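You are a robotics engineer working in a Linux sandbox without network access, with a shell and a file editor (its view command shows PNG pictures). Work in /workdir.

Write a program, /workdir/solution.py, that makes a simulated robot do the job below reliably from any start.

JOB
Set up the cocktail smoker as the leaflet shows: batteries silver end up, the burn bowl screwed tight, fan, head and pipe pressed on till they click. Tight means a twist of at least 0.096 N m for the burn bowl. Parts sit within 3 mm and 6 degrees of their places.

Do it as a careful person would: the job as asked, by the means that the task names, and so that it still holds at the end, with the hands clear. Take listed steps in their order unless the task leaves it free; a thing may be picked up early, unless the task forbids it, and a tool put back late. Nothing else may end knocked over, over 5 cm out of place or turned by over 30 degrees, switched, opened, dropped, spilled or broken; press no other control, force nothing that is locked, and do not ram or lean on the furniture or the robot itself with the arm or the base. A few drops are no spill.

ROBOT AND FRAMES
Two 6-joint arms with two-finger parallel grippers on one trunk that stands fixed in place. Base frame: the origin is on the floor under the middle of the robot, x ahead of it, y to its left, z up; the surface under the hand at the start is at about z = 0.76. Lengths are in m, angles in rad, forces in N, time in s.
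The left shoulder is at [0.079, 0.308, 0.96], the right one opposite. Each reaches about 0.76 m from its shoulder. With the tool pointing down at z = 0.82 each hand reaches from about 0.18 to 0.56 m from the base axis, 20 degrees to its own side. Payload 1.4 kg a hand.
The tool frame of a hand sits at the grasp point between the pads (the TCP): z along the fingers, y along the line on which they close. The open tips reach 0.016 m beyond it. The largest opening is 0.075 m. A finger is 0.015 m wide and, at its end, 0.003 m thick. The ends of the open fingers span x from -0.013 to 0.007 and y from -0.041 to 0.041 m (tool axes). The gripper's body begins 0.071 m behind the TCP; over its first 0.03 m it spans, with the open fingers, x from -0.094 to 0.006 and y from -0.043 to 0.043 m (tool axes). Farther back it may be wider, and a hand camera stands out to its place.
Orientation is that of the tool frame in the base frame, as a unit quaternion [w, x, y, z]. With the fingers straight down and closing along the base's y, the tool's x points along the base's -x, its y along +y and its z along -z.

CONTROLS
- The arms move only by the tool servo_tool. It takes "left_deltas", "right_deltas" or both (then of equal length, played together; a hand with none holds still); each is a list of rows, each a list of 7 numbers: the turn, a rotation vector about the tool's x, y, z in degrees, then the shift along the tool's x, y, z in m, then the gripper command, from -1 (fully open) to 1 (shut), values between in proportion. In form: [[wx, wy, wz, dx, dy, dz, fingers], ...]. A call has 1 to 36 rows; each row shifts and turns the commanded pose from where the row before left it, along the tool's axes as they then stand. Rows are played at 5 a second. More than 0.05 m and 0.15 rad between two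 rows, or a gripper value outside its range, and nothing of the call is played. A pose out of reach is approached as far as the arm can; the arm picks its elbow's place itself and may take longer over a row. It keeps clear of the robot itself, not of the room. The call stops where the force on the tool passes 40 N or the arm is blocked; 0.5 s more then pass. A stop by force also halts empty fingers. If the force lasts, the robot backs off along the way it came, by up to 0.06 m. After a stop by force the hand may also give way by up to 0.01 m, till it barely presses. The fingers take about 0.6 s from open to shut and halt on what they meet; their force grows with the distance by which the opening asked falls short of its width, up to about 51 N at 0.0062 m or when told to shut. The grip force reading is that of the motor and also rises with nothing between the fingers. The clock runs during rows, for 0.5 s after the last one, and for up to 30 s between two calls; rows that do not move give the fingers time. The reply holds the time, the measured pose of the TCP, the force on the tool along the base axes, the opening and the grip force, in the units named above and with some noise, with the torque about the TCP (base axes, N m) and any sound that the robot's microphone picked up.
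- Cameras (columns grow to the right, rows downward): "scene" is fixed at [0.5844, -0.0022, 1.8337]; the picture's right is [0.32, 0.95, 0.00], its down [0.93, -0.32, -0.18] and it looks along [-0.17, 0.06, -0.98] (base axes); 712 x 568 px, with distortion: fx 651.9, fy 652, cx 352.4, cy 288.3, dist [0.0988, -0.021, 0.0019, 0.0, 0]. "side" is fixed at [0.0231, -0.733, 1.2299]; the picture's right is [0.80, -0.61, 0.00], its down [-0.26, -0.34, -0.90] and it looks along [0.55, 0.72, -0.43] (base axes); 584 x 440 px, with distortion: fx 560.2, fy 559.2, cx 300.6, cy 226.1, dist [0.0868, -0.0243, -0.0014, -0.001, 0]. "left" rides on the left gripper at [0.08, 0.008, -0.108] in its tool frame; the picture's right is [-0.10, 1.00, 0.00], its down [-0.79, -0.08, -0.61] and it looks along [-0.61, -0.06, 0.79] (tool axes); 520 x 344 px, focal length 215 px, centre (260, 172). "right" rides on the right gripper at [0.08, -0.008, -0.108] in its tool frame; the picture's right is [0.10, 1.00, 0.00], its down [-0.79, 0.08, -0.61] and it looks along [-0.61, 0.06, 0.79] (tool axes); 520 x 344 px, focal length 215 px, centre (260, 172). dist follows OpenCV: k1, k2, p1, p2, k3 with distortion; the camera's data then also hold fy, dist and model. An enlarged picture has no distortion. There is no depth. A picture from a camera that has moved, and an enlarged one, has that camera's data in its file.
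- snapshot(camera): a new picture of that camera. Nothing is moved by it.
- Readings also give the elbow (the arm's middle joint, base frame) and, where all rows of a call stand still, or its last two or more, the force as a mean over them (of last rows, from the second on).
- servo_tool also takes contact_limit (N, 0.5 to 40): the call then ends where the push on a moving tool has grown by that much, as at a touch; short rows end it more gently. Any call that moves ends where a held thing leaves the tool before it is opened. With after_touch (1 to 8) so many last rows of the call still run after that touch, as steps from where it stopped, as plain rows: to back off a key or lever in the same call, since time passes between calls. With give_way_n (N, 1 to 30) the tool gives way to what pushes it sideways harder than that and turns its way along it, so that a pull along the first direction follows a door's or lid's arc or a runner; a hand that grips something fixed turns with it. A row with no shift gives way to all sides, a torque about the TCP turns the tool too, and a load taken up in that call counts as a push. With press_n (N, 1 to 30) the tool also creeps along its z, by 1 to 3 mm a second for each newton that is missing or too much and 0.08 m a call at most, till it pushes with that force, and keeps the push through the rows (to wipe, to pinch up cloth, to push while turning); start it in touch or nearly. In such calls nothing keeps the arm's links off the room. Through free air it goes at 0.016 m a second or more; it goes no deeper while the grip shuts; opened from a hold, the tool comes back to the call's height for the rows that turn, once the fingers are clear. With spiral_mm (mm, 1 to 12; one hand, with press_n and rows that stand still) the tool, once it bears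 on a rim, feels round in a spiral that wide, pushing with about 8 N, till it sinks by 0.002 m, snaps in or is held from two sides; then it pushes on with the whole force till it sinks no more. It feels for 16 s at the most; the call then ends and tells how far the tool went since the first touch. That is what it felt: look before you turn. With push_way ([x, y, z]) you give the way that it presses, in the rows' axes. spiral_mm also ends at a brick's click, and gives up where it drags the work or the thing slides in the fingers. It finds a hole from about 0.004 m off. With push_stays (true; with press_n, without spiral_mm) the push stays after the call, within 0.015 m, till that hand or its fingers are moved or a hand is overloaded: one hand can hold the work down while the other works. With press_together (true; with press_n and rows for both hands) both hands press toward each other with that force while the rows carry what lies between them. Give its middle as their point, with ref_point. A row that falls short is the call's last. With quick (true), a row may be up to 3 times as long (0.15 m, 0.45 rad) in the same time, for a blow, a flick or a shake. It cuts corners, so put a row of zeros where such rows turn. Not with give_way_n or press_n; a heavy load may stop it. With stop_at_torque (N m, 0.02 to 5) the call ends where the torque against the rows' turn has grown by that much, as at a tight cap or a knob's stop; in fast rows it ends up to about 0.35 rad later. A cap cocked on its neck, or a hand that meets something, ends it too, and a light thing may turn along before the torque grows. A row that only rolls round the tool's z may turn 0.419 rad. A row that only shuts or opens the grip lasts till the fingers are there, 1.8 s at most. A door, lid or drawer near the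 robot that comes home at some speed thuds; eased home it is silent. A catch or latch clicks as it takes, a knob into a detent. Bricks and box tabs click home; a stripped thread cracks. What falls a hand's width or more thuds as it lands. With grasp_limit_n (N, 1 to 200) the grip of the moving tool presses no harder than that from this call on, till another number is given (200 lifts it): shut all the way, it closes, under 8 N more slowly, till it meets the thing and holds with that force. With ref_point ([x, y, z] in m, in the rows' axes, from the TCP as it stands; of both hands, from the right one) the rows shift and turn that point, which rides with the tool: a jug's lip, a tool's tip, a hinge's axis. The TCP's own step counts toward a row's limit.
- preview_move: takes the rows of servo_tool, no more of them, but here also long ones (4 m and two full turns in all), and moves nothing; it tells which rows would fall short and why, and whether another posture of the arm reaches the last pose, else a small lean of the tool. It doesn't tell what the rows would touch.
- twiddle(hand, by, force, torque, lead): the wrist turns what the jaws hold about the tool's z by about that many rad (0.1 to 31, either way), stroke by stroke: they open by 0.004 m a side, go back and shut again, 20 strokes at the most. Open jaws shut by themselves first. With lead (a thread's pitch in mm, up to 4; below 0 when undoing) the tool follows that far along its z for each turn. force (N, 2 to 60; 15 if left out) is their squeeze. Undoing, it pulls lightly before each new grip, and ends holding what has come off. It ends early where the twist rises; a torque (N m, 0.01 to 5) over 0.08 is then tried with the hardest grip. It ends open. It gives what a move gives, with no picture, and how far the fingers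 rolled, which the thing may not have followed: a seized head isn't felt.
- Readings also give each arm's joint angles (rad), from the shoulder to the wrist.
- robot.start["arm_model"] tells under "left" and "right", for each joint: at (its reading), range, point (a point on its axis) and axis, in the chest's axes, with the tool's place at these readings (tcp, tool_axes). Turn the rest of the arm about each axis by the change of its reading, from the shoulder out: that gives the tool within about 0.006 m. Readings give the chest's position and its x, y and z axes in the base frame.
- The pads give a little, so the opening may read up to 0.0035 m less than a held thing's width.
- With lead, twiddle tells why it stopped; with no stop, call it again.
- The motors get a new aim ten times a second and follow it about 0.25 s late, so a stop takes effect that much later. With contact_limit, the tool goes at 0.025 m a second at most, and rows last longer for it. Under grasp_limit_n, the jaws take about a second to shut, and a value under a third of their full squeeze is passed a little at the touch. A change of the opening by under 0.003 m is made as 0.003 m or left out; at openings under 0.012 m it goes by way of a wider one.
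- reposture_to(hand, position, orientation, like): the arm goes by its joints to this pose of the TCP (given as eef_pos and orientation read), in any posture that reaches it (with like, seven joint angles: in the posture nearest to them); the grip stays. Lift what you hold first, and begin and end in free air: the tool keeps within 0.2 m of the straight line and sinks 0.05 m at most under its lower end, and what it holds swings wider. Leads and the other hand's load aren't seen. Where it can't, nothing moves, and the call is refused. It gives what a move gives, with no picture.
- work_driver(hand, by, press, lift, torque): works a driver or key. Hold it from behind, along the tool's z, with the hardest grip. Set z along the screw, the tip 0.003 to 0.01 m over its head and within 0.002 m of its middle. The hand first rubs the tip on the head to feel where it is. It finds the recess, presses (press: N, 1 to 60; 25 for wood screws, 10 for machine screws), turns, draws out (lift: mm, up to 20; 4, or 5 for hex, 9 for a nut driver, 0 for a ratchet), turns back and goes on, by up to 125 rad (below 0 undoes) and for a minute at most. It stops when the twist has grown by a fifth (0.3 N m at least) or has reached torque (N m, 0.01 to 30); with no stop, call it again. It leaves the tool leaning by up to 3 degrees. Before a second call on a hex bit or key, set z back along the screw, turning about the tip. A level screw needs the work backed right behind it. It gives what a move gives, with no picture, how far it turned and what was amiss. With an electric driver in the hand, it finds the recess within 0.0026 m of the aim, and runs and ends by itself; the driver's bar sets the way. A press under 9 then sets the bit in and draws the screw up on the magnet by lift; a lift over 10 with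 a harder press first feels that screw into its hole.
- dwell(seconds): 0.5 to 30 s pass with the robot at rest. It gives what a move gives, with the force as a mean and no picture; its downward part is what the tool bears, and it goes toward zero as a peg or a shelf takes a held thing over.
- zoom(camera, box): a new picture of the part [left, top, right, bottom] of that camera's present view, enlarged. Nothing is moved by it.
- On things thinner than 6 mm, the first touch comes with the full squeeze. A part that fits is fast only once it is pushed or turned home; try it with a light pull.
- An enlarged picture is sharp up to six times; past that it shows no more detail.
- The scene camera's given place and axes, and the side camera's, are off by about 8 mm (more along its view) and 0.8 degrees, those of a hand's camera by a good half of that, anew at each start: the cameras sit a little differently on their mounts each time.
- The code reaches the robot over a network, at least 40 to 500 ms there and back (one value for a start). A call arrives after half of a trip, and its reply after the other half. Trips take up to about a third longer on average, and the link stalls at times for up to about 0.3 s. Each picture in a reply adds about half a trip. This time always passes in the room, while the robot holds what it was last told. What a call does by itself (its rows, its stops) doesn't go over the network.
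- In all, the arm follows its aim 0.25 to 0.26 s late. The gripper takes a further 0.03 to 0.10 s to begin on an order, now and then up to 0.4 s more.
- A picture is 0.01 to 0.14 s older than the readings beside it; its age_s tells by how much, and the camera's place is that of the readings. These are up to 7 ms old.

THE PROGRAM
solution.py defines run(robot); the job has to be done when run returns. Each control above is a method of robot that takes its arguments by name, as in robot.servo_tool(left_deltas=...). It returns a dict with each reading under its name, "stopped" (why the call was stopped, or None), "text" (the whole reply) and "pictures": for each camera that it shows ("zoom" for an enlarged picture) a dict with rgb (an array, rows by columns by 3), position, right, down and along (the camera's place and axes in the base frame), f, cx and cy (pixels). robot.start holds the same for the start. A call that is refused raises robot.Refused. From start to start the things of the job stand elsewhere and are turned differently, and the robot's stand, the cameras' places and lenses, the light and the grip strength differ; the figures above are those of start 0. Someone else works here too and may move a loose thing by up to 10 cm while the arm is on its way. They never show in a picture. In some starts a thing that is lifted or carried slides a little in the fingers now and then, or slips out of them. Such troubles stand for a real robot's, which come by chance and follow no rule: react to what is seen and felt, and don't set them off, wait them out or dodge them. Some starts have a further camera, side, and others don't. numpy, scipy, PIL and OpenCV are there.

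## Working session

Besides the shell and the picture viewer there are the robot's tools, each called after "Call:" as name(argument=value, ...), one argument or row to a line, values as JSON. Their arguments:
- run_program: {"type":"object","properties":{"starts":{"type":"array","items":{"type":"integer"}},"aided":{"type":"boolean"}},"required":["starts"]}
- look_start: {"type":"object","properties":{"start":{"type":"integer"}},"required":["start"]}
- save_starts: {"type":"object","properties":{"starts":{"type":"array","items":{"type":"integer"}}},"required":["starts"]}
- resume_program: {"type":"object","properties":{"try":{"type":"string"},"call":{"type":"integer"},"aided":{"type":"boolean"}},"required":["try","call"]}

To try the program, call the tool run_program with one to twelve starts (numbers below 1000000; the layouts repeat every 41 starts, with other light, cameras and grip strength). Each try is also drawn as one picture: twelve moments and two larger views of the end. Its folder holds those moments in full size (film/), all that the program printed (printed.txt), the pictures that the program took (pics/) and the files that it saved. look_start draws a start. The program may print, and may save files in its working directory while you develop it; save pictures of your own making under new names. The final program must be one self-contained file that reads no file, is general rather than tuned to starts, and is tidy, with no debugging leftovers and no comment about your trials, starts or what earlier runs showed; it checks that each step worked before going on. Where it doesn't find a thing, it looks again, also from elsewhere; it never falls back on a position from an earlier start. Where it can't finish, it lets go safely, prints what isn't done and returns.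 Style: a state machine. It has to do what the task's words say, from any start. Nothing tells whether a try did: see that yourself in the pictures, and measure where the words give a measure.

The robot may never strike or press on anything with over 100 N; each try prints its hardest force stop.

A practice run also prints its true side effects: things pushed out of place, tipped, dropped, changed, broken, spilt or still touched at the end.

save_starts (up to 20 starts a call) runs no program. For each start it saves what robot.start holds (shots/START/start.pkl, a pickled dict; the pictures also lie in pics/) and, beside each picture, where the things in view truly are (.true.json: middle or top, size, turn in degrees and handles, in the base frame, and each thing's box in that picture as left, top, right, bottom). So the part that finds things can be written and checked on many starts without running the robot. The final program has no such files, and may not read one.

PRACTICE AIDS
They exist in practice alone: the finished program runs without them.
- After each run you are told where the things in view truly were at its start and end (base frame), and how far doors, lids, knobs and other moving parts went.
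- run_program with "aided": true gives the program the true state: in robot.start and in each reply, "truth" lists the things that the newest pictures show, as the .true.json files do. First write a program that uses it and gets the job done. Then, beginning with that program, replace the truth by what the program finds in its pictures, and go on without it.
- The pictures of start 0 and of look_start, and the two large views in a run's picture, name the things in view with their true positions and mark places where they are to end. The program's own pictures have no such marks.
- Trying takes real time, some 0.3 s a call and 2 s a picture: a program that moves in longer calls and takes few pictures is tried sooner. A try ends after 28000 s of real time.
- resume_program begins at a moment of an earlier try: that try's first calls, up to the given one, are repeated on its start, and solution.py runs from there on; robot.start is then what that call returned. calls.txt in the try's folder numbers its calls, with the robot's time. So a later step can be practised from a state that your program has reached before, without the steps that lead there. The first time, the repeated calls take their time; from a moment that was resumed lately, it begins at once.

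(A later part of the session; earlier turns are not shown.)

```bash
cd /workdir && sed -n 1,560p solution.py
```

```text
"""Sets up the cocktail smoker in the order of its leaflet.

Things are found by fitting edge models to the pictures. The board serves as the target on which both
arms and their cameras are calibrated, and every part is lined up by two cameras before it goes in.
"""
import re
from collections import Counter, namedtuple
from contextlib import suppress
from copy import copy
from dataclasses import dataclass
from enum import Enum, auto
from functools import cached_property, lru_cache
from itertools import combinations, permutations, product, takewhile

import cv2
import numpy as np
from scipy import ndimage
from scipy.optimize import least_squares
from scipy.spatial import ConvexHull
from scipy.spatial.transform import Rotation

MM = 0.001
TABLE = 0.76
UP = np.array([0.0, 0.0, 1.0])
SIDE = {"left": 1.0, "right": -1.0}


# ---------------------------------------------------------------- poses

def unit(v):
    v = np.asarray(v, float)
    return v / np.maximum(np.linalg.norm(v, axis=-1, keepdims=True), 1e-12)


def dots(a, b):
    return (a * b).sum(-1)


def rot(v):
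    return Rotation.from_rotvec(v).as_matrix()


def rotvec(R):
    return Rotation.from_matrix(R).as_rotvec()


def rx(a):
    c, s = np.cos(a), np.sin(a)
    return np.array([[1, 0, 0], [0, c, -s], [0, s, c]])


def ry(a):
    c, s = np.cos(a), np.sin(a)
    return np.array([[c, 0, s], [0, 1, 0], [-s, 0, c]])


def rz(a):
    c, s = np.cos(a), np.sin(a)
    return np.array([[c, -s, 0], [s, c, 0], [0, 0, 1]])


def pose(R=np.eye(3), p=(0, 0, 0)):
    T = np.eye(4)
    T[:3, :3], T[:3, 3] = R, p
    return T


def shift(x, y, z):
    """Pose from a shift in millimetres."""
    return pose(p=np.array([x, y, z]) * MM)


def inv(T):
    return pose(T[:3, :3].T, -T[:3, :3].T @ T[:3, 3])


def apply(T, p):
    return np.asarray(p) @ T[:3, :3].T + T[:3, 3]


def moved(T, by):
    T = T.copy()
    T[..., :3, 3] += by
    return T


def turned(T, R, about):
    return pose(R, about - R @ about) @ T


def between(A, B, part):
    turn = rotvec(B[:3, :3] @ A[:3, :3].T)
    return pose(rot(turn * part) @ A[:3, :3], A[:3, 3] + (B[:3, 3] - A[:3, 3]) * part)


def gap(A, B):
    """Distance and angle between two poses."""
    return np.linalg.norm(A[:3, 3] - B[:3, 3]), np.linalg.norm(rotvec(A[:3, :3].T @ B[:3, :3]))


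def yaw_of(T):
    return np.arctan2(T[1, 0] - T[0, 1], T[0, 0] + T[1, 1])


def on_ground(T, height):
    return pose(rz(yaw_of(T)), [*T[:2, 3], height])


def twist(x):
    """Pose from a turn (first three) and a shift (last three)."""
    return pose(rot(x[:3]), x[3:])


def untwist(T):
    return np.r_[rotvec(T[:3, :3]), T[:3, 3]]


def adjoint(T):
    """Takes a twist in the axes of T to the axes in which T is given."""
    R = T[:3, :3]
    return np.block([[R, np.zeros((3, 3))], [np.cross(T[:3, 3], R.T).T, R]])


def spread(turn, slide):
    """Covariance of a twist from deviations in degrees and millimetres."""
    return np.diag(np.r_[np.radians(np.broadcast_to(turn, 3)), np.broadcast_to(slide, 3) * MM] ** 2)


# ---------------------------------------------------------------- kinematics

FLIP = np.diag([-1.0, 1.0, -1.0])
UPPER, FORE, FORE_BEND = 0.264, np.hypot(0.245, 0.06), np.arctan2(0.06, 0.245)
WRIST, HAND = 0.074, np.array([0.044, 0.0, 0.1663])
Q_MIN = np.array([-2.583, -1.536, FORE_BEND, -1.536, 0.035, -2.059])
Q_MAX = np.array([1.48, 2.059, 3.054, 1.536, 3.107, 2.059])    # the first joint stops well short of the robot's mast


def shoulder(hand):
    return np.array([0.06, 0.3 * SIDE[hand], 0.96])


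def bearing(hand, point):
    d = point - shoulder(hand)
    return np.arctan2(d[1], d[0])


def chain(hand, q):
    """Tool pose, and the point and axis of each joint, at joint angles q."""
    s = SIDE[hand]
    R1 = rz(-s * q[0])
    p2 = shoulder(hand) + R1 @ [0.02, 0, 0]
    R2 = R1 @ ry(q[1])
    p3 = p2 + R2 @ [0, 0, UPPER]
    R3 = R2 @ ry(q[2] - np.pi / 2)
    p4 = p3 + R3 @ [0.245, 0, 0.06]
    R4 = R3 @ ry(q[3] - np.pi / 2)
    p5 = p4 + R4 @ [0, 0, -WRIST]
    R5 = R4 @ rx(s * (q[4] - np.pi / 2))
    R = R5 @ rz(s * q[5]) @ FLIP
    points = np.array([shoulder(hand), p2, p3, p4, p5, p5])
    axes = np.array([-s * UP, R1[:, 1], R1[:, 1], R1[:, 1], s * R4[:, 0], s * R5[:, 2]])
    return pose(R, p5 + R @ HAND), points, axes


def fk(hand, q):
    return chain(hand, q)[0]


def jacobian(hand, q):
    T, points, axes = chain(hand, q)
    return np.vstack([np.cross(axes, T[:3, 3] - points).T, axes.T])


def ik(hand, T):
    """Elbow-up joint angles for a tool pose, or for an array of them; out of reach the elbow is left straight."""
    s, R = SIDE[hand], T[..., :3, :3]
    x, y, z = (T[..., :3, 3] - R @ HAND - shoulder(hand)).T
    swing, M = np.arctan2(y, x), (R @ FLIP).T
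    ahead, aside = np.cos(swing) * M[:, 0] + np.sin(swing) * M[:, 1], np.cos(swing) * M[:, 1] - np.sin(swing) * M[:, 0]
    pitch, roll = np.arctan2(ahead[2], M[2, 2]), np.arctan2(aside[0], aside[1])
    lean = -np.arcsin(np.clip(aside[2], -1, 1))
    r, z = np.hypot(x, y) - 0.02 + WRIST * np.sin(pitch), z + WRIST * np.cos(pitch)
    bend = np.arccos(np.clip((r * r + z * z - UPPER ** 2 - FORE ** 2) / (2 * UPPER * FORE), -1, 1))
    q2 = np.arctan2(r, z) - np.arctan2(FORE * np.sin(bend), UPPER + FORE * np.cos(bend))
    q3 = bend + FORE_BEND
    return np.array([-s * swing, q2, q3, pitch + np.pi - q2 - q3, np.pi / 2 + s * lean, s * roll]).T


def tool_axes(heading, tilt):
    """Fingers down, leaning forward by tilt in the direction heading, closing level across it."""
    return rz(heading) @ ry(-tilt) @ FLIP


# ---------------------------------------------------------------- edge models, built in millimetres

PLAIN, WARM, BLUE, GREY = (0, 0, 0), (1, 0, -1), (-1, 0, 1), (-1, -0.3, 0.3)
GOLD, LIGHT, SHADE = (0.4, 0.6, -1), (1, 0.5, -0.5), (-1, -0.8, -0.6)


def circle(r, count):
    """Points and outward normals round a circle."""
    a = (np.arange(count) + 0.5) / count * 2 * np.pi
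    out = np.c_[np.cos(a), np.sin(a), 0 * a]
    return r * out, out


def oblong(a, b, corner, count):
    """Points and outward normals round a rectangle of half sides a, b; count per side and per corner."""
    points, normals = [], []
    for k, (u, v, n) in enumerate([(a, b, count[1]), (b, a, count[0])] * 2):
        along = ((np.arange(n) + 0.5) / n * 2 - 1) * (v - corner)
        arc = circle(1, 4 * count[2])[1][:count[2]]
        at = np.vstack([np.c_[np.full(n, u), along, np.zeros(n)], [u - corner, v - corner, 0] + corner * arc])
        points.append(at @ rz(k * np.pi / 2).T)
        normals.append(np.vstack([np.tile([1.0, 0, 0], (n, 1)), arc]) @ rz(k * np.pi / 2).T)
    return np.vstack(points), np.vstack(normals)


def corners(*values):
    return np.array(list(product(*values)), float)


def hull(points):
    """Face planes, in metres, of the convex solid round points in millimetres."""
    return np.unique(np.round(ConvexHull(np.asarray(points) * MM).equations, 6), axis=0)


class Shape:
    """The edges that a camera can see of a thing, and the convex solids that make up its bulk.

    An edge's tint is the mix of log red, green and blue that is higher on its inner side than on its outer.
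    """

    def __init__(self):
        self.edges, self.opaque, self.bulk, self.members = [], [], [], [self]

    def crease(self, points, outer, inner, mode, tint=PLAIN, fillet=0.0):
        """Edge between two faces. It counts where "any" face shows, "both" do, the "inner" does, or one alone ("outline")."""
        outer, inner = (np.broadcast_to(unit(face), points.shape) for face in (outer, inner))
        tangent, middle = unit(np.cross(outer, inner)), outer + inner
        core = points - fillet * middle / (1 + dots(outer, inner))[:, None]

        def seen(eye):
            ray = unit(eye - points)
            a, b = dots(outer, ray), dots(inner, ray)
            normal, outline = unit(np.cross(tangent, ray)), a * b < 0
            normal *= np.sign(dots(normal, np.where(outline[:, None], middle, outer - inner)))[:, None]
            shows = {"any": np.maximum(a, b) > 0.03, "both": np.minimum(a, b) > 0.05, "inner": b > 0, "outline": outline}[mode]
            return core + fillet * np.where(outline[:, None], normal, unit(middle)), normal, shows

        self.edges.append((seen, tint))

    def rim(self, loop, at, slopes, mode, tint=PLAIN, fillet=0.0):
        """Level edge along a loop; slopes are its faces' normals, in degrees above the outward level."""
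        points, out = loop
        self.crease(points + at, *(np.cos(s) * out + np.sin(s) * UP for s in np.radians(slopes)), mode, tint, fillet)

    def uprights(self, x, a, b, heights, tint, fillet=0.0):
        for sx, sy in product((1, -1), repeat=2):
            self.crease(corners([x + sx * a], [sy * b], heights), [sx, 0, 0], [0, sy, 0], "outline", tint, fillet)

    def wire(self, points, tangent, outward, tint=PLAIN):
        """Edge that is always part of the outline."""
        def seen(eye):
            normal = unit(np.cross(tangent, eye - points))
            return points, normal * np.sign(normal @ outward)[:, None], np.ones(len(points), bool)

        self.edges.append((seen, tint))

    def lathe(self, x, r, z, tint=PLAIN, slope=0.0):
        """Outline of a turned surface about the upright at x, with radii r at heights z."""
        r, z, slope = (np.tile(v, 2) for v in np.broadcast_arrays(r, z, slope))
        side = np.repeat([1, -1], len(z) // 2)

        def seen(eye):
            c = (r - np.tan(slope) * (eye[2] - z)) / max(np.hypot(eye[0] - x, eye[1]), 1e-9)
            a = np.arctan2(eye[1], eye[0] - x) + side * np.arccos(np.clip(c, -1, 1))
            normal = np.c_[np.cos(a) * np.cos(slope), np.sin(a) * np.cos(slope), np.sin(slope)]
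            return np.c_[x + r * np.cos(a), r * np.sin(a), z], normal, np.abs(c) < 0.97

        self.edges.append((seen, tint))

    def tube(self, line, r, count, tint):
        """Round tube along a polyline in the plane of x and z."""
        for a, b in zip(line, line[1:]):
            ring = circle(r, 8)[0] @ [[0, 1, 0], np.cross(unit(b - a), [0, 1, 0]), UP]
            self.solid(np.vstack([a + ring, b + ring]))
        length = np.r_[0, np.cumsum(np.linalg.norm(np.diff(line, axis=0), axis=1))]
        centre = np.array([np.interp(np.linspace(1, length[-1] - 1, count), length, v) for v in line.T]).T
        centre, tangent = np.tile(centre, (2, 1)), np.tile(unit(np.gradient(centre, axis=0)), (2, 1))
        side = np.repeat([1, -1], count)[:, None]

        def seen(eye):
            ray = eye - centre
            across = ray - tangent * dots(ray, tangent)[:, None]
            c = np.minimum(r / np.linalg.norm(across, axis=1), 1)[:, None]
            normal = unit(across) * c + unit(np.cross(tangent, across)) * side * np.sqrt(1 - c * c)
            return centre + r * normal, normal, np.abs(dots(unit(ray), tangent)) < 0.93

        self.edges.append((seen, tint))

    def ball(self, centre, r, count):
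        def seen(eye):
            w = unit(eye - centre)
            u = unit(np.cross(w, [0.3, 0.5, 0.1]))
            c = r / np.linalg.norm(eye - centre)
            normal = circle(1, count)[0] @ [u, np.cross(w, u), w] * np.sqrt(1 - c * c) + c * w
            return centre + r * normal, normal, np.ones(count, bool)

        self.edges.append((seen, PLAIN))
        self.solid(centre + r * np.vstack([circle(np.cos(a), 12)[0] + np.sin(a) * UP for a in np.linspace(-1.4, 1.4, 7)]))

    def solid(self, points, clear=False):
        """Convex bulk round the points; it hides what lies behind it unless it is clear."""
        self.bulk.append(np.asarray(points, float))
        if not clear:
            self.opaque.append(hull(points))

    def prism(self, points, at, z0, z1, clear=False):
        self.solid(np.vstack([points + [*at, z0], points + [*at, z1]]), clear)

    def plate(self, a, b, corner, height, fillet, count):
        """Wooden plate with round corners."""
        loop = oblong(a, b, corner, count)
        self.rim(loop, (0, 0, height), (0, 90), "outline", WARM, fillet)
        self.rim(loop, (0, 0, 0), (0, -90), "outline", WARM, fillet)
        self.prism(oblong(a - 1, b - 1, corner, (2, 2, 2))[0], (0, 0), 2, height - 1.5)

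    def boss(self, x, r, z0, z1, tint, count=28):
        """Upright cylinder that stands on a face."""
        self.lathe(x, r, np.linspace(z0 + 1, z1 - 1, 10), tint)
        self.rim(circle(r, count), (x, 0, z1), (0, 90), "outline", tint)
        self.rim(circle(r, count), (x, 0, z1), (0, 90), "both")
        self.rim(circle(r, count), (x, 0, z0), (0, 90), "both", tint)
        self.prism(circle(r, 16)[0], (x, 0), z0, z1)

    def socket(self, x, r, z0, z1):
        """Wooden sleeve that stands on a plate."""
        self.lathe(x, r, np.arange(z0 + 2, z1, 2.5))
        self.rim(circle(r, 24), (x, 0, z1), (0, 90), "any")
        self.rim(circle(r - 3, 20), (x, 0, z1), (180, 90), "any")
        self.rim(circle(r, 24), (x, 0, z0), (0, 90), "both")
        self.prism(circle(r, 12)[0], (x, 0), z0, z1)

    @staticmethod
    def joined(members):
        """One shape made of several, each given with its pose."""
        whole = Shape()
        for shape, T in members:
            at = pose(T[:3, :3], T[:3, 3] / MM)

            def carry(seen, at=at):
                def carried(eye):
                    points, normals, shows = seen(apply(inv(at), eye))
                    return apply(at, points), normals @ at[:3, :3].T, shows
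                return carried

            whole.edges += [(carry(seen), tint) for seen, tint in shape.edges]
            whole.opaque += [planes @ inv(T) for planes in shape.opaque]
            whole.bulk += [apply(at, points) for points in shape.bulk]
            whole.members.append(shape)
        return whole

    @cached_property
    def points(self):
        """Corners of the bulk in metres."""
        return np.vstack(self.bulk) * MM

    @cached_property
    def box(self):
        return np.array([self.points.min(0), self.points.max(0)])

    @cached_property
    def middle(self):
        return self.box.mean(0)

    @cached_property
    def hulls(self):
        return [hull(points) for points in self.bulk]

    def distance(self, points, most):
        """How near the points come to the bulk, up to most."""
        points = points[np.maximum(self.box[0] - points, points - self.box[1]).max(1) < most]
        if len(points):
            most = min(most, *((points @ planes[:, :3].T + planes[:, 3]).max(1).min() for planes in self.hulls))
        return most

    def hides(self, eye, points, margin):
        """Which of the points lie behind a solid, other than one that houses the eye."""
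        hidden = np.zeros(len(points), bool)
        for planes in self.opaque:
            start = planes[:, :3] @ eye + planes[:, 3] - margin
            if start.max() < 0.015:
                continue
            rate = (points - eye) @ planes[:, :3].T
            t = -start / np.where(np.abs(rate) < 1e-12, 1e-12, rate)
            hidden |= np.where(rate < 0, t, 0).max(1) < np.where(rate >= 0, t, 1).min(1).clip(None, 1)
        return hidden

    def outline(self, eye):
        """Edge points in metres, their normals across the line of sight, whether each shows, and their tints."""
        parts = [seen(eye / MM) for seen, _ in self.edges]
        points, normals, shows = (np.concatenate(x) for x in zip(*parts))
        shows[shows] = ~self.hides(eye, points[shows] * MM, -0.4 * MM)
        tints = np.repeat([tint for _, tint in self.edges], [len(part[0]) for part in parts], axis=0)
        return points * MM, normals, shows, tints


# ---------------------------------------------------------------- the things; origins lie in the middle of the foot

UNIT_X, UNIT_TOP, RING_X, DECK, MOTOR_X, MOTOR_TOP = 82, 73.7, -62, 18.6, 94, 80.5
CELL_X, CELL_Y, SOCKET_X, STUD_X, LID = 62.6, 10.2, -24.5, 18, 29.3
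RACK_TOP, LEG_X, BAR_Z, SHORT_LEG, BEND, TUBE = 14, 60.2, 75.5, 29.6, 18.2, 4.8


def board_shape():
    s = Shape()
    s.plate(135, 72, 18, DECK, 3, (30, 16, 4))
    s.rim(oblong(38.1, 27.2, 2.5, (18, 13, 0)), (UNIT_X, 0, DECK), (0, 90), "both", GREY)
    s.uprights(UNIT_X, 38.1, 27.2, np.linspace(DECK + 3, UNIT_TOP - 3, 16), GREY, 2)
    s.prism(corners((-37.6, 37.6), (-26.8, 26.8), [0]), (UNIT_X, 0), 0, UNIT_TOP - 0.4)
    for r, out, count in ((51.1, 0, 60), (25.5, 180, 40)):
        s.rim(circle(r, count), (RING_X, 0, DECK), (out, 90), "both", GREY)
        s.rim(circle(r, count), (RING_X, 0, 25.1), (out, 90), "outline", GREY, 3.5)
    return s


def works_shape():
    """What shows of the motor unit's top until the head is on."""
    s = Shape()
    s.rim(oblong(38.1, 27.2, 2.5, (18, 13, 0)), (UNIT_X, 0, UNIT_TOP), (0, 90), "outline", GREY, 2)
    s.rim(oblong(31.8, 20.2, 1, (18, 13, 0)), (UNIT_X, 0, 79.5), (20, 90), "outline", GREY)
    for xs, ys in (((-33, 33), (19.5, 22)), ((-33, 33), (-22, -19.5)), ((30.5, 33), (-22, 22)), ((-33, -30.5), (-22, 22))):
        s.prism(corners(xs, ys, [0]), (UNIT_X, 0), 70, 78.8)
    s.rim(circle(9.1, 28), (MOTOR_X, 0, MOTOR_TOP), (0, 90), "any")
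    s.lathe(MOTOR_X, 2.47, np.linspace(82, 89, 5))
    s.prism(circle(2.5, 8)[0], (MOTOR_X, 0), 70, 90.5)
    for y in (CELL_Y, -CELL_Y):
        s.rim(circle(9.6, 20), (CELL_X, y, 76.4), (0, 90), "any", (1, 1, 1))
    return s


def rack_shape():
    s = Shape()
    s.plate(79.3, 25.6, 8, RACK_TOP, 1.7, (24, 8, 2))
    s.socket(-52, 11.8, RACK_TOP, 27.6)
    s.socket(0, 11.8, RACK_TOP, 27.6)
    return s


def stand_shape():
    """The pipe's holder, in the pipe's axes."""
    s = Shape()
    s.plate(86, 28, 8, RACK_TOP, 1.7, (24, 8, 2))
    s.socket(60.3, 9.8, RACK_TOP, 34)
    s.socket(-60.3, 9.8, RACK_TOP, 62)
    return s


def battery_shape():
    s = Shape()
    s.lathe(0, 7.1, np.linspace(2, 32, 18), BLUE)
    s.lathe(0, 7.1, np.linspace(34.5, 47, 8))
    s.rim(circle(7.1, 24), (0, 0, 33.4), (-5, 5), "both", WARM)
    s.rim(circle(7.1, 24), (0, 0, 48.2), (0, 90), "any", fillet=0.1)
    s.rim(circle(7.1, 24), (0, 0, 0), (0, -90), "outline", BLUE, 0.3)
    s.rim(circle(2.4, 10), (0, 0, 50.1), (0, 90), "outline", fillet=0.3)
    s.prism(circle(7.1, 16)[0], (0, 0), 0, 48.2)
    return s


def pellet_shape():
    s = Shape()
    s.lathe(0, 7.55, np.linspace(2, 28, 16))
    s.rim(circle(7.55, 28), (0, 0, 29.7), (0, 90), "outline", fillet=1.3)
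    s.rim(circle(7.55, 28), (0, 0, 0), (0, -90), "outline", fillet=1.3)
    s.prism(circle(7.2, 16)[0], (0, 0), 0.5, 29.5)
    return s


def fan_shape():
    s = Shape()
    s.rim(circle(16, 44), (0, 0, 0), (0, -90), "outline", WARM, 0.3)
    s.rim(circle(16, 44), (0, 0, 2), (0, 90), "outline", WARM, 0.3)
    s.rim(circle(5, 22), (0, 0, 13.8), (0, 90), "outline", LIGHT, 0.5)
    s.prism(circle(16, 20)[0], (0, 0), 0, 2)
    s.prism(circle(4.7, 10)[0], (0, 0), 0, 13.5)
    turns = np.array([rz(k * np.pi / 5) for k in range(10)])

    def all_round(points):
        return np.vstack([np.broadcast_to(points, (4, 3)) @ R.T for R in turns])

    for side in (1, -1):
        top, end = corners(np.linspace(7.5, 15, 4), [0.69 * side], [12.8]), corners([16.1], [0.69 * side], (3.5, 6, 9, 11.5))
        s.crease(all_round(top), all_round([0, side, 0]), UP, "any", LIGHT)
        s.crease(all_round(end), all_round([1, 0, 0]), all_round([0, side, 0]), "outline")
    for R in turns:
        s.prism(corners((0, 16.1), (-0.69, 0.69), [0]) @ R.T, (0, 0), 0, 12.8)
    return s


def head_shape():
    s = Shape()
    s.rim(oblong(38, 27, 1, (20, 14, 0)), (0, 0, 0), (0, -90), "outline", GREY)
    s.rim(oblong(34.6, 23.6, 1, (20, 14, 0)), (0, 0, 0), (-180, -90), "any")
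    s.uprights(0, 38, 27, np.linspace(2, 23, 8), GREY)
    s.rim(oblong(36.9, 26.1, 3, (20, 14, 0)), (0, 0, LID), (0, 90), "outline", GREY, 3.3)
    s.solid(np.vstack([corners((-38, 38), (-27, 27), (0, 24)), corners((-34, 34), (-23, 23), [LID - 0.3])]))
    s.boss(SOCKET_X, 9, LID, 44.8, WARM)
    s.lathe(STUD_X, 4.8, np.linspace(LID + 1, 35.5, 4), GOLD)
    s.rim(circle(4.05, 16), (STUD_X, 0, 38.1), (30, 90), "outline", GOLD)
    s.rim(circle(4.8, 16), (STUD_X, 0, LID), (0, 90), "both", GOLD)
    s.prism(circle(4.2, 12)[0], (STUD_X, 0), LID, 38.1)
    return s


def bowl_shape():
    s = Shape()
    s.lathe(0, 13.45, np.linspace(13, 25, 12), GOLD)
    s.lathe(0, np.linspace(10.1, 11.2, 6), np.linspace(1, 10.5, 6), GOLD)
    s.rim(circle(13.45, 36), (0, 0, 26.1), (0, 90), "outline", GOLD)
    s.rim(circle(13.45, 18), (0, 0, 26.1), (0, 90), "both")
    s.rim(circle(13.45, 36), (0, 0, 11.8), (0, -60), "any")
    s.rim(circle(11.2, 36), (0, 0, 10.1), (-6, -60), "both")
    s.rim(circle(10.05, 28), (0, 0, 0), (0, -90), "outline", GOLD)
    s.rim(circle(10.05, 20), (0, 0, 0), (0, -90), "both")
    s.rim(circle(4.9, 20), (0, 0, 0), (-180, -90), "outline")
    s.rim(circle(11.1, 32), (0, 0, 26.1), (135, 90), "any")
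    s.prism(circle(13.45, 18)[0], (0, 0), 11.8, 26.1)
    s.prism(circle(10, 14)[0], (0, 0), 0, 11.8)
    return s


def pipe_shape():
    s = Shape()
    a = np.linspace(0, np.pi / 2, 7)
    bend = [LEG_X, 0, BAR_Z] + BEND * np.c_[np.cos(a) - 1, 0 * a, np.sin(a) - 1]
    s.tube(np.vstack([[LEG_X, 0, 0], bend, bend[::-1] * [-1, 1, 1], [-LEG_X, 0, SHORT_LEG]]), TUBE, 80, WARM)
    for x, z in ((LEG_X, 0), (-LEG_X, SHORT_LEG)):
        s.rim(circle(TUBE, 20), (x, 0, z), (0, -90), "outline", WARM, 1.0)
    return s


def glass_shape():
    s = Shape()
    s.rim(circle(29.1, 48), (0, 0, 64), (0, 90), "inner", SHADE)
    s.rim(circle(27, 48), (0, 0, 64), (180, 90), "inner", SHADE)
    s.lathe(0, np.linspace(25.6, 28.9, 16), np.linspace(3, 61, 16), slope=-0.058)
    s.rim(circle(25.4, 30), (0, 0, 0), (-4, -90), "outline")
    s.rim(circle(25.4, 40), (0, 0, 0), (-4, -90), "both")
    s.rim(circle(25.9, 40), (0, 0, 8), (-4, -90), "both")
    s.solid(np.vstack([circle(25.4, 16)[0], circle(29.1, 16)[0] + 64 * UP]), clear=True)
    return s


def ice_shape():
    s = Shape()
    s.ball(20 * UP, 20, 48)
    return s
```

```bash
cd /workdir && sed -n 560,1120p solution.py
```

```text
def mould_shape():
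    s = Shape()
    s.rim(circle(22, 40), (0, 0, 9.8), (0, 90), "outline", BLUE)
    s.rim(circle(22, 40), (0, 0, 9.8), (0, 90), "both")
    s.rim(circle(22, 40), (0, 0, 0), (0, -90), "outline", BLUE)
    s.lathe(0, 22, np.linspace(1, 9, 4), BLUE)
    s.prism(circle(22, 20)[0], (0, 0), 0, 9.8)
    return s


def dome_shape():
    s = Shape()
    a = np.linspace(0.08, 1.25, 12)
    r, z = 54.8 * np.cos(a), 65.5 + 47 * np.sin(a)
    s.lathe(0, 54.8, np.linspace(3, 65, 14))
    s.lathe(0, r, z, slope=np.arctan2(54.8 * np.sin(a), 47 * np.cos(a)))
    s.rim(circle(54.8, 40), (0, 0, 0), (0, -90), "outline")
    s.boss(0, 12, 110, 130, WARM)
    s.rim(circle(7.2, 20), (0, 0, 130), (135, 90), "any")
    s.solid(np.vstack([circle(55, 16)[0]] + [circle(u, 16)[0] + v * UP for u, v in zip(r[::3], z[::3])]), clear=True)
    return s


def leaflet_shape():
    """Only its bulk, in the board's axes: it stands behind the board like a tent."""
    s = Shape()
    s.solid(np.vstack([corners((-222, 224), (92, 250), [0]), corners((-222, 224), (155, 190), [295])]))
    return s


def fixtures_shape():
    """Bulk of the robot's base plate and of what stands to the right of the table, in the base frame."""
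    s = Shape()
    for block in (((-200, 190), (-480, 480), (0, 855)), ((-500, 350), (-900, -470), (0, 930)),
                  ((350, 1200), (-900, -540), (0, 930)), ((580, 1200), (-900, -480), (0, 1060))):
        s.solid(corners(*block), clear=True)
    return s


def finger_shape(width):
    """The outlines of both fingers as the hand's own camera sees them, in tool axes."""
    s = Shape()
    outer = np.array([[6, 1.61, 14.8], [6.45, 6.22, -12.75], [6.9, 8.6, -19.6], [7.45, 17.9, -42.6]])
    inner = np.array([[-8.1, 0, 14.8], [-17.5, 0, 4.7], [-29, 0, -12.6], [-59.2, 2.8, -42.6]])
    for side in (1, -1):
        for line, out in ((outer, side), (inner, -side)):
            line = (line + [0, width / 2, 0]) * [1, side, 1]
            for a, b in zip(line, line[1:]):
                s.wire(np.linspace(a, b, 10)[1:-1], b - a, [0, out, 0])
        s.wire(corners([4.5], side * (width / 2 + np.array([0.4, 0.8, 1.2])), [15.8]), [0, 1, 0], [0.5, 0, 1])
        s.solid(corners((-25, 7), side * (width / 2 + np.array([0, 10])), (-25, 16)), clear=True)
    return s


def hand_blocks(width):
    """Corners of the blocks that make up a gripper opened to width: fingers, body, motor, camera and its stalk."""
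    sections = [corners((back, 6.5), (0, thick), [z]) for z, back, thick in
                ((16, -6, 2), (5, -17, 3.5), (-13, -29, 6.3), (-43, -59, 18), (-66, -90, 30))]
    blocks = [(np.stack([a, b], 1).reshape(8, 3) + [0, width / 2, 0]) * [1, side, 1]
              for side in (1, -1) for a, b in zip(sections, sections[1:])]
    return blocks + [corners((-94, 8), (-48, 48), (-66, -104)), corners((-90, -8), (-38, 38), (-104, -205)),
                     corners((76, 106), (-24, 24), (-102, -136)), corners((-10, 80), (-12, 12), (-112, -132))]


@lru_cache(None)
def hand_shape(width):
    s = Shape()
    for block in hand_blocks(width):
        s.solid(block)
    return s


def lying(radius, length, taper=0.0):
    return shift(0, 0, radius) @ pose(ry(np.pi / 2 - taper)) @ shift(0, 0, -length / 2)


def capsized(height, lean=0.0):
    return shift(0, 0, height) @ pose(ry(np.pi - lean))


def sideways(height, middle):
    return [shift(0, middle * way, height) @ pose(rx(way * np.pi / 2)) for way in (1, -1)]


UPRIGHT = np.eye(4)
SHAPES = {"board": Shape.joined([(board_shape(), UPRIGHT), (works_shape(), UPRIGHT)]), "rack": rack_shape(),
          "stand": stand_shape(), "first battery": battery_shape(), "second battery": battery_shape(),
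          "pellet": pellet_shape(), "fan": fan_shape(), "head": head_shape(), "bowl": bowl_shape(), "pipe": pipe_shape(),
          "glass": glass_shape(), "ice": ice_shape(), "mould": mould_shape(), "dome": dome_shape(),
          "leaflet": leaflet_shape(), "fixtures": fixtures_shape()}
BUILT = [(SHAPES["board"], UPRIGHT), (SHAPES["head"], shift(UNIT_X, 0, UNIT_TOP)), (SHAPES["dome"], shift(RING_X, 0, DECK))]
LANDMARKS = {"head": Shape.joined(BUILT[:2]), "dome": Shape.joined(BUILT)}    # the board, once that part is on it
HOLDERS = {"rack": {"first battery": shift(-52, 0, RACK_TOP), "second battery": shift(0, 0, RACK_TOP),
                    "pellet": shift(52, 0, RACK_TOP)},
           "stand": {"pipe": shift(0, 0, RACK_TOP + 1.3)}, "mould": {"ice": shift(0, 0, 3)}}
TUMBLED = {"first battery": [lying(7.1, 50)], "second battery": [lying(7.1, 50)], "pellet": [lying(7.55, 30)],
           "fan": [capsized(13.8), lying(16, 13)], "bowl": [capsized(26.1), lying(13.25, 26, 0.29), lying(13.45, 26)],
           "head": [capsized(41, 0.17), *sideways(27, 20)], "glass": [lying(27.2, 64, 0.058)], "pipe": sideways(TUBE, 40)}
LEDGES = (("head", 0, 38, 27, LID), ("board", UNIT_X, 38, 27, UNIT_TOP), ("board", 0, 135, 72, DECK),
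          ("rack", 0, 79, 26, RACK_TOP), ("stand", 0, 86, 28, RACK_TOP))    # level tops: middle, half sides and height


# ---------------------------------------------------------------- fitting edge models to pictures

Trace = namedtuple("Trace", "pixels normals slopes tints scale")
Fit = namedtuple("Fit", "pose cov support count misfit")


def camera_pose(picture):
    u, _, vt = np.linalg.svd(np.c_[picture["right"], picture["down"], picture["along"]])
    return pose(u @ vt, picture["position"])


class View:
    """A picture without distortion, the pose of its camera, and the shapes known to block it."""

    def __init__(self, picture, camera):
        self.rgb, self.f, self.centre = picture["rgb"], picture["f"], np.array([picture["cx"], picture["cy"]]) - 0.5
        self.size = np.array(self.rgb.shape[1::-1])
        self.camera, self.blockers, self.maps = camera, [], {}

    @property
    def eye(self):
        return self.camera[:3, 3]

    @property
    def detail(self):
        """The fine detail of the picture at half its size, whatever the light."""
        level = self.levels(2)
        return level - cv2.GaussianBlur(level, (0, 0), 2.4)

    def levels(self, shrink):
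        small = cv2.resize(self.rgb, None, fx=1 / shrink, fy=1 / shrink, interpolation=cv2.INTER_AREA)
        return np.log(cv2.GaussianBlur(np.float32(small), (0, 0), 0.7) + 25)

    def recoloured(self, rgb):
        view = copy(self)
        view.rgb, view.maps = rgb, {}
        return view

    def matte(self):
        """The same view with all brightness evened out, in which a glossy thing shows by its colour."""
        rows = (np.log(np.float32(row) + 25) for row in self.rgb)
        return self.recoloured(np.array([np.int16(110 * np.exp(2 * (row - row.mean(1, keepdims=True))) - 25) for row in rows]))

    def changes(self, earlier):
        """The same view, but 1 near the edges that differ from the detail of an earlier view from this place, and else 0."""
        step = np.abs(self.detail - earlier).sum(2)
        least = 9 * np.median(step) + 0.4 * cv2.dilate(np.abs(earlier).sum(2), np.ones((3, 3)))
        return self.recoloured(cv2.resize(cv2.dilate(np.uint8(step > least), np.ones((13, 13))), self.size))

    def project(self, points):
        c = apply(inv(self.camera), points)
        return self.centre + self.f * c[..., :2] / np.maximum(c[..., 2:], 1e-3)

    def ray(self, pixel):
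        return unit(self.camera[:3, :3] @ [*(pixel - self.centre) / self.f, 1])

    def inside(self, pixels, border=2):
        return ((pixels >= border) & (pixels <= self.size - 1 - border)).all(-1)

    def colours(self, pixels):
        flat = np.asarray(pixels, np.float32).reshape(len(pixels), -1, 2)
        got = cv2.remap(self.rgb, flat, None, cv2.INTER_LINEAR, borderMode=cv2.BORDER_REPLICATE)
        return np.float32(got).reshape(*np.shape(pixels)[:-1], -1)

    def trace(self, shape, T, border=2, blocked=True):
        """Pixels and picture normals of the shape's visible edges, and how a twist of T shifts them."""
        points, normals, shows, tints = shape.outline(apply(inv(T), self.eye))
        C = inv(self.camera) @ T
        c = apply(C, points)
        pixels = self.centre + self.f * c[:, :2] / np.maximum(c[:, 2:], 1e-3)
        shows &= (c[:, 2] > 0.02) & self.inside(pixels, border)
        for blocker, B in self.blockers if blocked else ():
            if blocker not in shape.members:
                shows[shows] = ~blocker.hides(apply(inv(B), self.eye), apply(inv(B) @ T, points[shows]), 0.3 * MM)
        points, normals, scale = points[shows], normals[shows], self.f / c[shows, 2]
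        across = (normals @ C[:3, :3].T)[:, :2]
        slopes = np.c_[np.cross(points, normals), normals] * (scale / np.linalg.norm(across, axis=1))[:, None]
        return Trace(pixels[shows], unit(across), slopes, tints[shows], scale)

    def share(self, shape, T):
        """How much of the shape's outline is in the picture and not blocked."""
        return len(self.trace(shape, T).pixels) / (1 + len(self.trace(shape, T, -1000, blocked=False).pixels))

    def edges_near(self, trace, reach):
        """For each traced point, the offsets along its normal of the four best colour steps, and their weights."""
        steps = np.arange(-reach - 3, reach + 4)
        along = np.c_[-trace.normals[:, 1], trace.normals[:, 0]]
        line = trace.pixels[:, None] + steps[:, None] * trace.normals[:, None]
        colour = np.mean([self.colours(line + k * along[:, None]) for k in (-2, -1, 0, 1, 2)], 0)
        slope = ndimage.gaussian_filter1d(colour, 1.0, 1, order=1)
        contrast = slope / (ndimage.gaussian_filter1d(colour, 2.0, 1) + 25)
        size, weight = np.linalg.norm(slope, axis=2), np.linalg.norm(contrast, axis=2)
        weight = weight ** 2 / (weight ** 2 + 0.04 ** 2) * (0.5 + 0.5 * weight / (weight + 0.15))
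        weight *= np.where(dots(contrast, trace.tints[:, None]) > 0, 0.15, 1.0)
        a, b, c = size[:, 2:-4], size[:, 3:-3], size[:, 4:-2]
        weight = np.where((b > a) & (b >= c) & self.inside(line[:, 3:-3]), weight[:, 3:-3], 0)
        offset = steps[3:-3] + np.clip(0.5 * (a - c) / np.minimum(a - 2 * b + c, -1e-6), -0.5, 0.5)
        best = np.argsort(-weight, 1)[:, :4]
        return np.take_along_axis(offset, best, 1), np.take_along_axis(weight, best, 1)

    def responses(self, tint, shrink):
        """How well each place of the shrunk picture suits an edge of this tint, for each of 16 directions."""
        if (tint, shrink) not in self.maps:
            level = self.levels(shrink)
            gx, gy = (cv2.Sobel(level, cv2.CV_32F, *d) / 8 for d in ((1, 0), (0, 1)))
            if any(tint):
                gx, gy = (-(g @ np.float32(unit(tint)))[..., None] for g in (gx, gy))
            total = (gx ** 2 + gy ** 2).sum(2)
            strength, maps = np.sqrt(total) / (np.sqrt(total) + 0.04), []
            for a in np.arange(16) * np.pi / 8:
                g = np.float32(np.cos(a)) * gx + np.float32(np.sin(a)) * gy
                power = ((np.maximum(g, 0) if any(tint) else g) ** 2).sum(2)
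                fit = cv2.dilate((power / (total + 1e-9)) ** 3 * strength, np.ones((3, 3), np.uint8))
                maps.append(np.uint8(255 * cv2.GaussianBlur(fit, (0, 0), 1.0)))
            self.maps[tint, shrink] = np.array(maps)
        return self.maps[tint, shrink]


def sweep(view, shape, poses, reach, grain, best=4, grounded=None):
    """The best few distinct poses among those given, each slid by up to reach across the picture in steps of grain.

    They swing round the camera; or, given a function that sets a pose on its ground or refuses it, they slide level.
    """
    found, level = [], grounded is not None
    if not poses:
        return found
    scale = view.f / max(np.median([apply(inv(view.camera), T[:3, 3])[2] for T in poses]), 0.05)
    shrink = max(int(round(grain * scale)), 1)
    n = int(reach * scale / shrink) + 1
    for T in poses:
        trace = view.trace(shape, T, -n * shrink, blocked=len(poses) < 30)
        if len(trace.pixels) < 12:
            continue
        cells = np.round((trace.pixels + 0.5) / shrink - 0.5).astype(int)
        bins = np.round(np.arctan2(trace.normals[:, 1], trace.normals[:, 0]) * 8 / np.pi).astype(int) % 16
        score = np.zeros((2 * n + 1, 2 * n + 1), np.int32)
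        for (u, v), b, tint in zip(cells.tolist(), bins, trace.tints.tolist()):
            top, left = max(n - v, 0), max(n - u, 0)
            part = view.responses(tuple(tint), shrink)[b, v - n + top:max(v + n + 1, 0), u - n + left:max(u + n + 1, 0)]
            score[top:top + part.shape[0], left:left + part.shape[1]] += part
        middle = apply(T, shape.middle)
        pixel = view.project(middle) if level else trace.pixels.mean(0)
        for _ in range(2):
            v, u = np.unravel_index(score.argmax(), score.shape)
            ray = view.ray(pixel + shrink * np.array([u - n, v - n]))
            if not level:
                found.append((score[v, u] / len(bins), turned(T, rot(np.cross(view.ray(pixel), ray)), view.eye)))
            elif ray[2] < -0.05:
                found.append((score[v, u] / len(bins), moved(T, view.eye + ray * (middle - view.eye)[2] / ray[2] - middle)))
            score[max(v - 4, 0):v + 5, max(u - 4, 0):u + 5] = 0
    tried, kept = [], []
    for _, T in sorted(found, key=lambda x: -x[0]):
        if len(kept) < best and all(gap(T, K)[0] > 3 * grain or gap(T, K)[1] > 0.2 for K in tried):
            S = grounded(T) if level else T
            if S is not None:
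                tried.append(T)
                kept.append(S)
    return kept


def refine(views, shape, T, cov, reach, prior=None, rounds=3):
    """Pulls the pose T onto the edges in the views, within reach, under a prior pose of covariance cov."""
    prior, stiffness = T if prior is None else prior, np.linalg.inv(cov)
    for k in range(rounds):
        found = []
        for view in views:
            trace = view.trace(shape, T)
            if len(trace.pixels):
                span = max(reach * np.median(trace.scale) / 2 ** k, 3.0)
                offset, weight = view.edges_near(trace, int(min(span * 1.3, 45)) + 1)
                found.append((trace.slopes, offset, weight, np.full((len(offset), 1), span / 2)))
        if sum(len(f[0]) for f in found) < 12:
            return Fit(T, cov, 0.0, 0, 0.0)
        slopes, offsets, weights, widths = map(np.concatenate, zip(*found))
        drift, x = untwist(inv(prior) @ T), np.zeros(6)
        for step in range(12):
            width = np.maximum(widths * 0.85 ** step, 0.8)
            likely = weights * np.exp(-0.5 * ((offsets - (slopes @ x)[:, None]) / width) ** 2)
            share = likely / (likely.sum(1, keepdims=True) + 0.08) / (2 * width) ** 2
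            info = slopes.T @ (slopes * share.sum(1, keepdims=True))
            x = np.linalg.solve(info + stiffness, slopes.T @ (share * offsets).sum(1) - stiffness @ drift)
        T = T @ twist(x)
    support = (np.minimum(weights * 2, 1) * np.exp(-0.5 * ((offsets - (slopes @ x)[:, None]) / 1.2) ** 2)).max(1)
    drift = untwist(inv(prior) @ T)
    return Fit(T, np.linalg.inv(info + stiffness), support.mean(), len(support), np.sqrt(drift @ stiffness @ drift))


def best_fit(fits):
    return max(fits, key=lambda fit: fit.support, default=Fit(np.eye(4), np.eye(6), 0.0, 0, 0.0))


def mosaic(tiles):
    """One picture from enlarged parts of the same camera's view."""
    f = np.mean([tile["f"] for tile in tiles])
    spans = np.array([[(np.array(corner) - [t["cx"], t["cy"]]) * f / t["f"] for corner in ((0, 0), t["rgb"].shape[1::-1])]
                      for t in tiles])
    centre = -spans[:, 0].min(0)
    size = tuple(int(v) for v in spans[:, 1].max(0) + centre)
    rgb = np.zeros((size[1], size[0], 3), np.uint8)
    for tile, span in zip(tiles, spans):
        k = f / tile["f"]
        warp = np.c_[k * np.eye(2), span[0] + centre + (k - 1) / 2]
        cv2.warpAffine(tile["rgb"], warp, size, rgb, cv2.INTER_LINEAR, cv2.BORDER_TRANSPARENT)
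    return {"rgb": rgb, "f": f, "cx": centre[0], "cy": centre[1]}


# ---------------------------------------------------------------- one arm

STIFFNESS = np.array([80.0, 80.0, 80.0, 14.0, 10.0, 10.0])
FRICTION = np.array([5.0, 14.0, 6.5, 4.0, 5.5, 4.5]) * 1e-3
OPEN = 75.0
PAD, TIP = np.array([[-2, 0, 8], [5.5, 0, 16]]) * MM
EASING = (1, 1, 0.6, 0.4, 0.28, 0.18, 0.11, 0.06, 0.03, 0, 0)


class Slipped(Exception):
    """A held part has left the fingers."""


class Blocked(Exception):
    """An arm has met something on its way."""


class Link:
    """The robot, its latest readings, what it has heard, and its arms."""

    def __init__(self, robot):
        self.robot, self.readings, self.heard = robot, robot.start, ""
        self.arms = {hand: Arm(self, hand) for hand in SIDE}


class Eye:
    """One of the robot's cameras."""

    def __init__(self, link, name):
        self.link, self.name = link, name
        picture = link.robot.start["pictures"][name]
        self.mount, self.frame = camera_pose(picture), np.array(picture["rgb"].shape[1::-1])
        self.f, self.centre = picture["f"], np.array([picture["cx"], picture["cy"]])

    @property
    def camera(self):
        return self.mount

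    def picture(self, box=None):
        if box is None:
            return self.link.robot.snapshot(camera=self.name)["pictures"][self.name]
        return self.link.robot.zoom(camera=self.name, box=[float(v) for v in box])["pictures"]["zoom"]


class Arm(Eye):
    """One arm. Joint angles and poses are the true ones: the readings corrected by the calibration.

    A joint comes to rest short of its aim by its friction, and off it by its sag; aims allow for both.
    """

    def __init__(self, link, hand):
        super().__init__(link, hand)
        self.hand = hand
        self.command, self.aimed, self.opening = self.read_pose(), ik(hand, self.read_pose()), OPEN
        self.offsets, self.sag, self.bare, self.way = np.zeros((4, 6))
        self.mount = self.given_mount = inv(self.read_pose()) @ self.mount
        self.load, self.hold, self.adrift = None, np.eye(4), False

    def read(self, name):
        return self.link.readings[f"{self.hand}_{name}"]

    def read_pose(self):
        w, x, y, z = self.read("orientation")
        return pose(Rotation.from_quat([x, y, z, w]).as_matrix(), self.read("eef_pos"))

    @property
    def joints(self):
        return ik(self.hand, self.read_pose()) + self.offsets

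    @property
    def tool(self):
        return fk(self.hand, self.joints)

    @property
    def camera(self):
        return self.tool @ self.mount

    @property
    def width(self):
        return self.read("grip_width") / MM

    def slack(self, q):
        """How far the joints are from their nearest limit, in rad; a third of one before the mast, or 0.08 m of reach, is one."""
        read = q - self.offsets
        spare = (UPPER + FORE) * (1 - np.cos(np.maximum(np.minimum(q, read)[..., 2] - FORE_BEND, 0) / 2))
        return np.minimum(np.minimum(read - Q_MIN, (Q_MAX - read) * [3, 1, 1, 1, 1, 1]).min(-1), spare / 0.08)

    def aim(self, q):
        """The aim at which the joints rest at q."""
        return q - self.offsets + self.sag + self.way * FRICTION

    def give(self, q, push, point=PAD):
        """How far the aim has to lie beyond the joints q for a point of the tool to exert the force push."""
        lever = fk(self.hand, q)[:3, :3] @ point
        return jacobian(self.hand, q).T @ np.r_[push, np.cross(lever, push)] / STIFFNESS

    def play(self, aims, **options):
        """Sends joint aims as rows, rounded as the robot takes them. Tells whether all of them were played."""
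        commands, rows = [self.command], []
        for aim in aims:
            start, end = commands[-1], fk(self.hand, np.clip(aim, Q_MIN + 0.02, Q_MAX - 0.01))
            far, turn = gap(start, end)
            count = int(max(far / 0.045, turn / 0.14)) + 1
            for k in range(count):
                step = untwist(inv(commands[-1]) @ between(start, end, (k + 1) / count))
                turn, slide = np.round(np.degrees(step[:3]), 2), np.round(step[3:], 4)
                rows.append([*turn.tolist(), *slide.tolist(), float(1 - 2 * self.opening / OPEN)])
                commands.append(commands[-1] @ pose(rot(np.radians(turn)), slide))
        for first in range(0, len(rows), 36):
            reply = self.link.robot.servo_tool(**{self.hand + "_deltas": rows[first:first + 36]}, **options)
            self.link.readings = reply
            self.link.heard += " ".join(line for line in reply["text"].splitlines() if line.startswith("heard"))
            short = re.search(r"out of reach.*?row (\d+)", reply["text"])
            if reply["stopped"]:
                for arm in self.link.arms.values():
                    arm.halt(arm.read_pose(), arm is self and "torque" not in reply["stopped"])
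                if self.load and "left the tool" in reply["stopped"]:
                    raise Slipped
                return False
            if short:
                last, missed = commands[first + int(short[1]) - 1:][:2]
                self.halt(last if gap(last, missed)[0] < 0.008 else self.read_pose(), True)
                return False
        self.command, self.aimed = commands[-1], aims[-1]
        return True

    def halt(self, command, adrift):
        """Takes note of the pose that is commanded after a call has ended early; a stop holds both arms where they are."""
        self.command, self.aimed, self.way, self.adrift = command, ik(self.hand, command), np.zeros(6), adrift

    def anchor(self):
        """After a free move, takes the commanded pose from the readings if it is unsure, or if the empty hand is far off it."""
        if not self.load and np.abs(self.aimed - self.aim(self.joints) + self.sag).max() > 0.04:
            self.sag, self.adrift = np.zeros(6), True
        if self.adrift:
            self.aimed, self.adrift = self.aim(self.joints), False
            self.command = fk(self.hand, self.aimed)

    def follow(self, path, pace=1.0, force=0.0, **options):
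        """Goes through the joint angles in path, easing in and out; pace 1 is 0.15 m or 0.5 rad a second."""
        path = np.array(path)
        tools = [fk(self.hand, q) for q in path]
        steps = [max(gap(a, b)[0] / 0.03, gap(a, b)[1] / 0.1, 1e-6) / pace for a, b in zip(tools, tools[1:])]
        length = np.r_[0, np.cumsum(steps)]
        count = int(length[-1]) + 3
        done = np.cumsum(np.minimum(np.minimum(np.arange(count) + 1, count - np.arange(count)), 2.5))
        points = np.array([np.interp(np.r_[0, done] / done[-1] * length[-1], length, joint) for joint in path.T]).T
        aims, turning = [], points[0].copy()
        for q in points[1:]:
            goes = np.abs(q - turning) > 0.001
            self.way = np.where(goes, np.sign(q - turning), self.way)
            turning = np.where(goes, q, turning)
            aims.append(self.aim(q) + self.give(q, -force * UP))
        return self.play(aims + aims[-1:], **options)

    def line(self, start, end):
        far, turn = gap(start, end)
        return [ik(self.hand, between(start, end, part)) for part in np.linspace(0, 1, int(max(far / 0.01, turn / 0.05)) + 2)]

    def glide(self, T, pace=1.0, **options):
        """Takes the tool to T in a straight line."""
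        return self.follow(self.line(self.tool, T), pace, **options)

    def settle(self, T, point, within):
        """Brings a point of the tool to where T puts it, with every joint's friction taken up for going on down."""
        goal, sag = ik(self.hand, T), self.sag
        trend = ik(self.hand, moved(T, -0.01 * UP)) - goal
        self.way = np.where(np.abs(trend) > 0.002, np.sign(trend), np.where(self.way == 0, 1, self.way))
        back, miss = self.way * (2 * FRICTION + 0.006), np.inf
        for turn in range(5):
            self.play([self.aim(goal) - back * part for part in EASING])
            last, miss = miss, np.linalg.norm((apply(T, point) - apply(self.tool, point)) * [1, 1, 0.4])
            self.sag = self.sag + np.clip(goal - self.joints, -0.012, 0.012) * np.clip(miss / 0.004, 0.3, 0.9)
            if miss < within or turn > 1 and miss > max(0.003, 0.8 * last):
                break
        if miss > 0.003:
            self.sag = sag
        return miss <= 0.003

    def lower(self, by, speed, force=0.0):
        """Goes straight down from where it is, at speed in m a second, and ends bearing down with force."""
        start, aim = self.tool, self.aimed - self.aim(self.joints)
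        depths = np.linspace(0, by, int(by / speed / 0.2) + 2)[1:]
        steps = [(ik(self.hand, moved(start, -depth * UP)), 0.0) for depth in depths]
        steps += [(steps[-1][0], force * part) for part in (0.5, 1, 1, 1)]
        return self.play([aim + self.aim(q) + self.give(q, -load * UP) for q, load in steps])

    def weigh(self, T):
        """Allows for the weight of a load that has just been lifted to T."""
        if T[2, 3] - self.tool[2, 3] > 0.003:
            self.sag = self.sag + 0.8 * np.clip(ik(self.hand, T) - self.joints, -0.04, 0.04) * [0, 1, 1, 1, 1, 0]

    def unload(self):
        """Takes the load to be borne elsewhere, and aims at where the arm is, so that it won't spring when it lets go."""
        self.load, self.sag, self.way = None, self.bare, np.zeros(6)
        self.aimed = self.aim(self.joints)

    def grip(self, opening, force=200.0):
        """Sets the fingers' opening in millimetres, with no more squeeze than force."""
        self.opening = float(np.clip(opening, 0, OPEN))
        return self.play([self.aimed] * 3, grasp_limit_n=float(force))


# ---------------------------------------------------------------- keeping clear

FAR = 0.06
DETOURS = ((0, 0, 0), (0.04, 0, 0), (0.08, 0, 0), (0.08, 0.05, 0), (0.02, 0, 0.08), (0.12, 0.03, 0),
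           (0.02, 0.14, 0), (0.12, 0.09, 0), (0.08, 0.03, 0.1), (0.17, 0.07, 0),
           (0.22, 0.12, 0))    # up, toward the shoulder, to the arm's own side


def skin(block, step):
    """Points over the faces of a block that is given by its eight corners."""
    block = block.reshape(2, 2, 2, 3)
    sizes = [np.linalg.norm(np.diff(block, axis=k), axis=-1).max() for k in range(3)]
    grid = np.array(list(product(*[np.linspace(0, 1, int(size / step) + 2) for size in sizes])))
    grid = grid[((grid == 0) | (grid == 1)).any(1)]
    return np.einsum("ni,nj,nk,ijkd->nd", *np.stack([1 - grid, grid], -1).transpose(1, 0, 2), block)


@lru_cache(None)
def hand_skin(width):
    return np.vstack([skin(block, np.clip(4 - block[:, 2].max() / 6, 4, 14)) for block in hand_blocks(width)]) * MM


def headroom(points, tools):
    """How far the points of a hand are from coming too near the table, at a tool pose or at each of several."""
    return (tools[..., 2, :3] @ points.T + tools[..., 2, 3:] - TABLE + np.clip(points[:, 2], -0.01, 0.012)).min(-1)


class Room:
    """Where the things stand, and ways for the hands among them."""

    def __init__(self, arms):
        self.arms, self.places = arms, {}

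    def standing(self):
        return {name: (SHAPES[name], T) for name, T in {"fixtures": UPRIGHT, **self.places}.items()}

    def bodies(self, but=None):
        """Shapes and poses of the standing things, and of the hands and their loads save for the arm but."""
        found = self.standing()
        for arm in self.arms.values():
            if arm is not but:
                found[arm.hand] = hand_shape(round(max(arm.width, 0))), arm.tool
                if arm.load:
                    found[arm.load] = SHAPES[arm.load], arm.tool @ arm.hold
        return found

    def ground(self, shape, point, eye):
        """Height at which the line of sight through a point first meets a top that is wide enough for a shape to stand on."""
```

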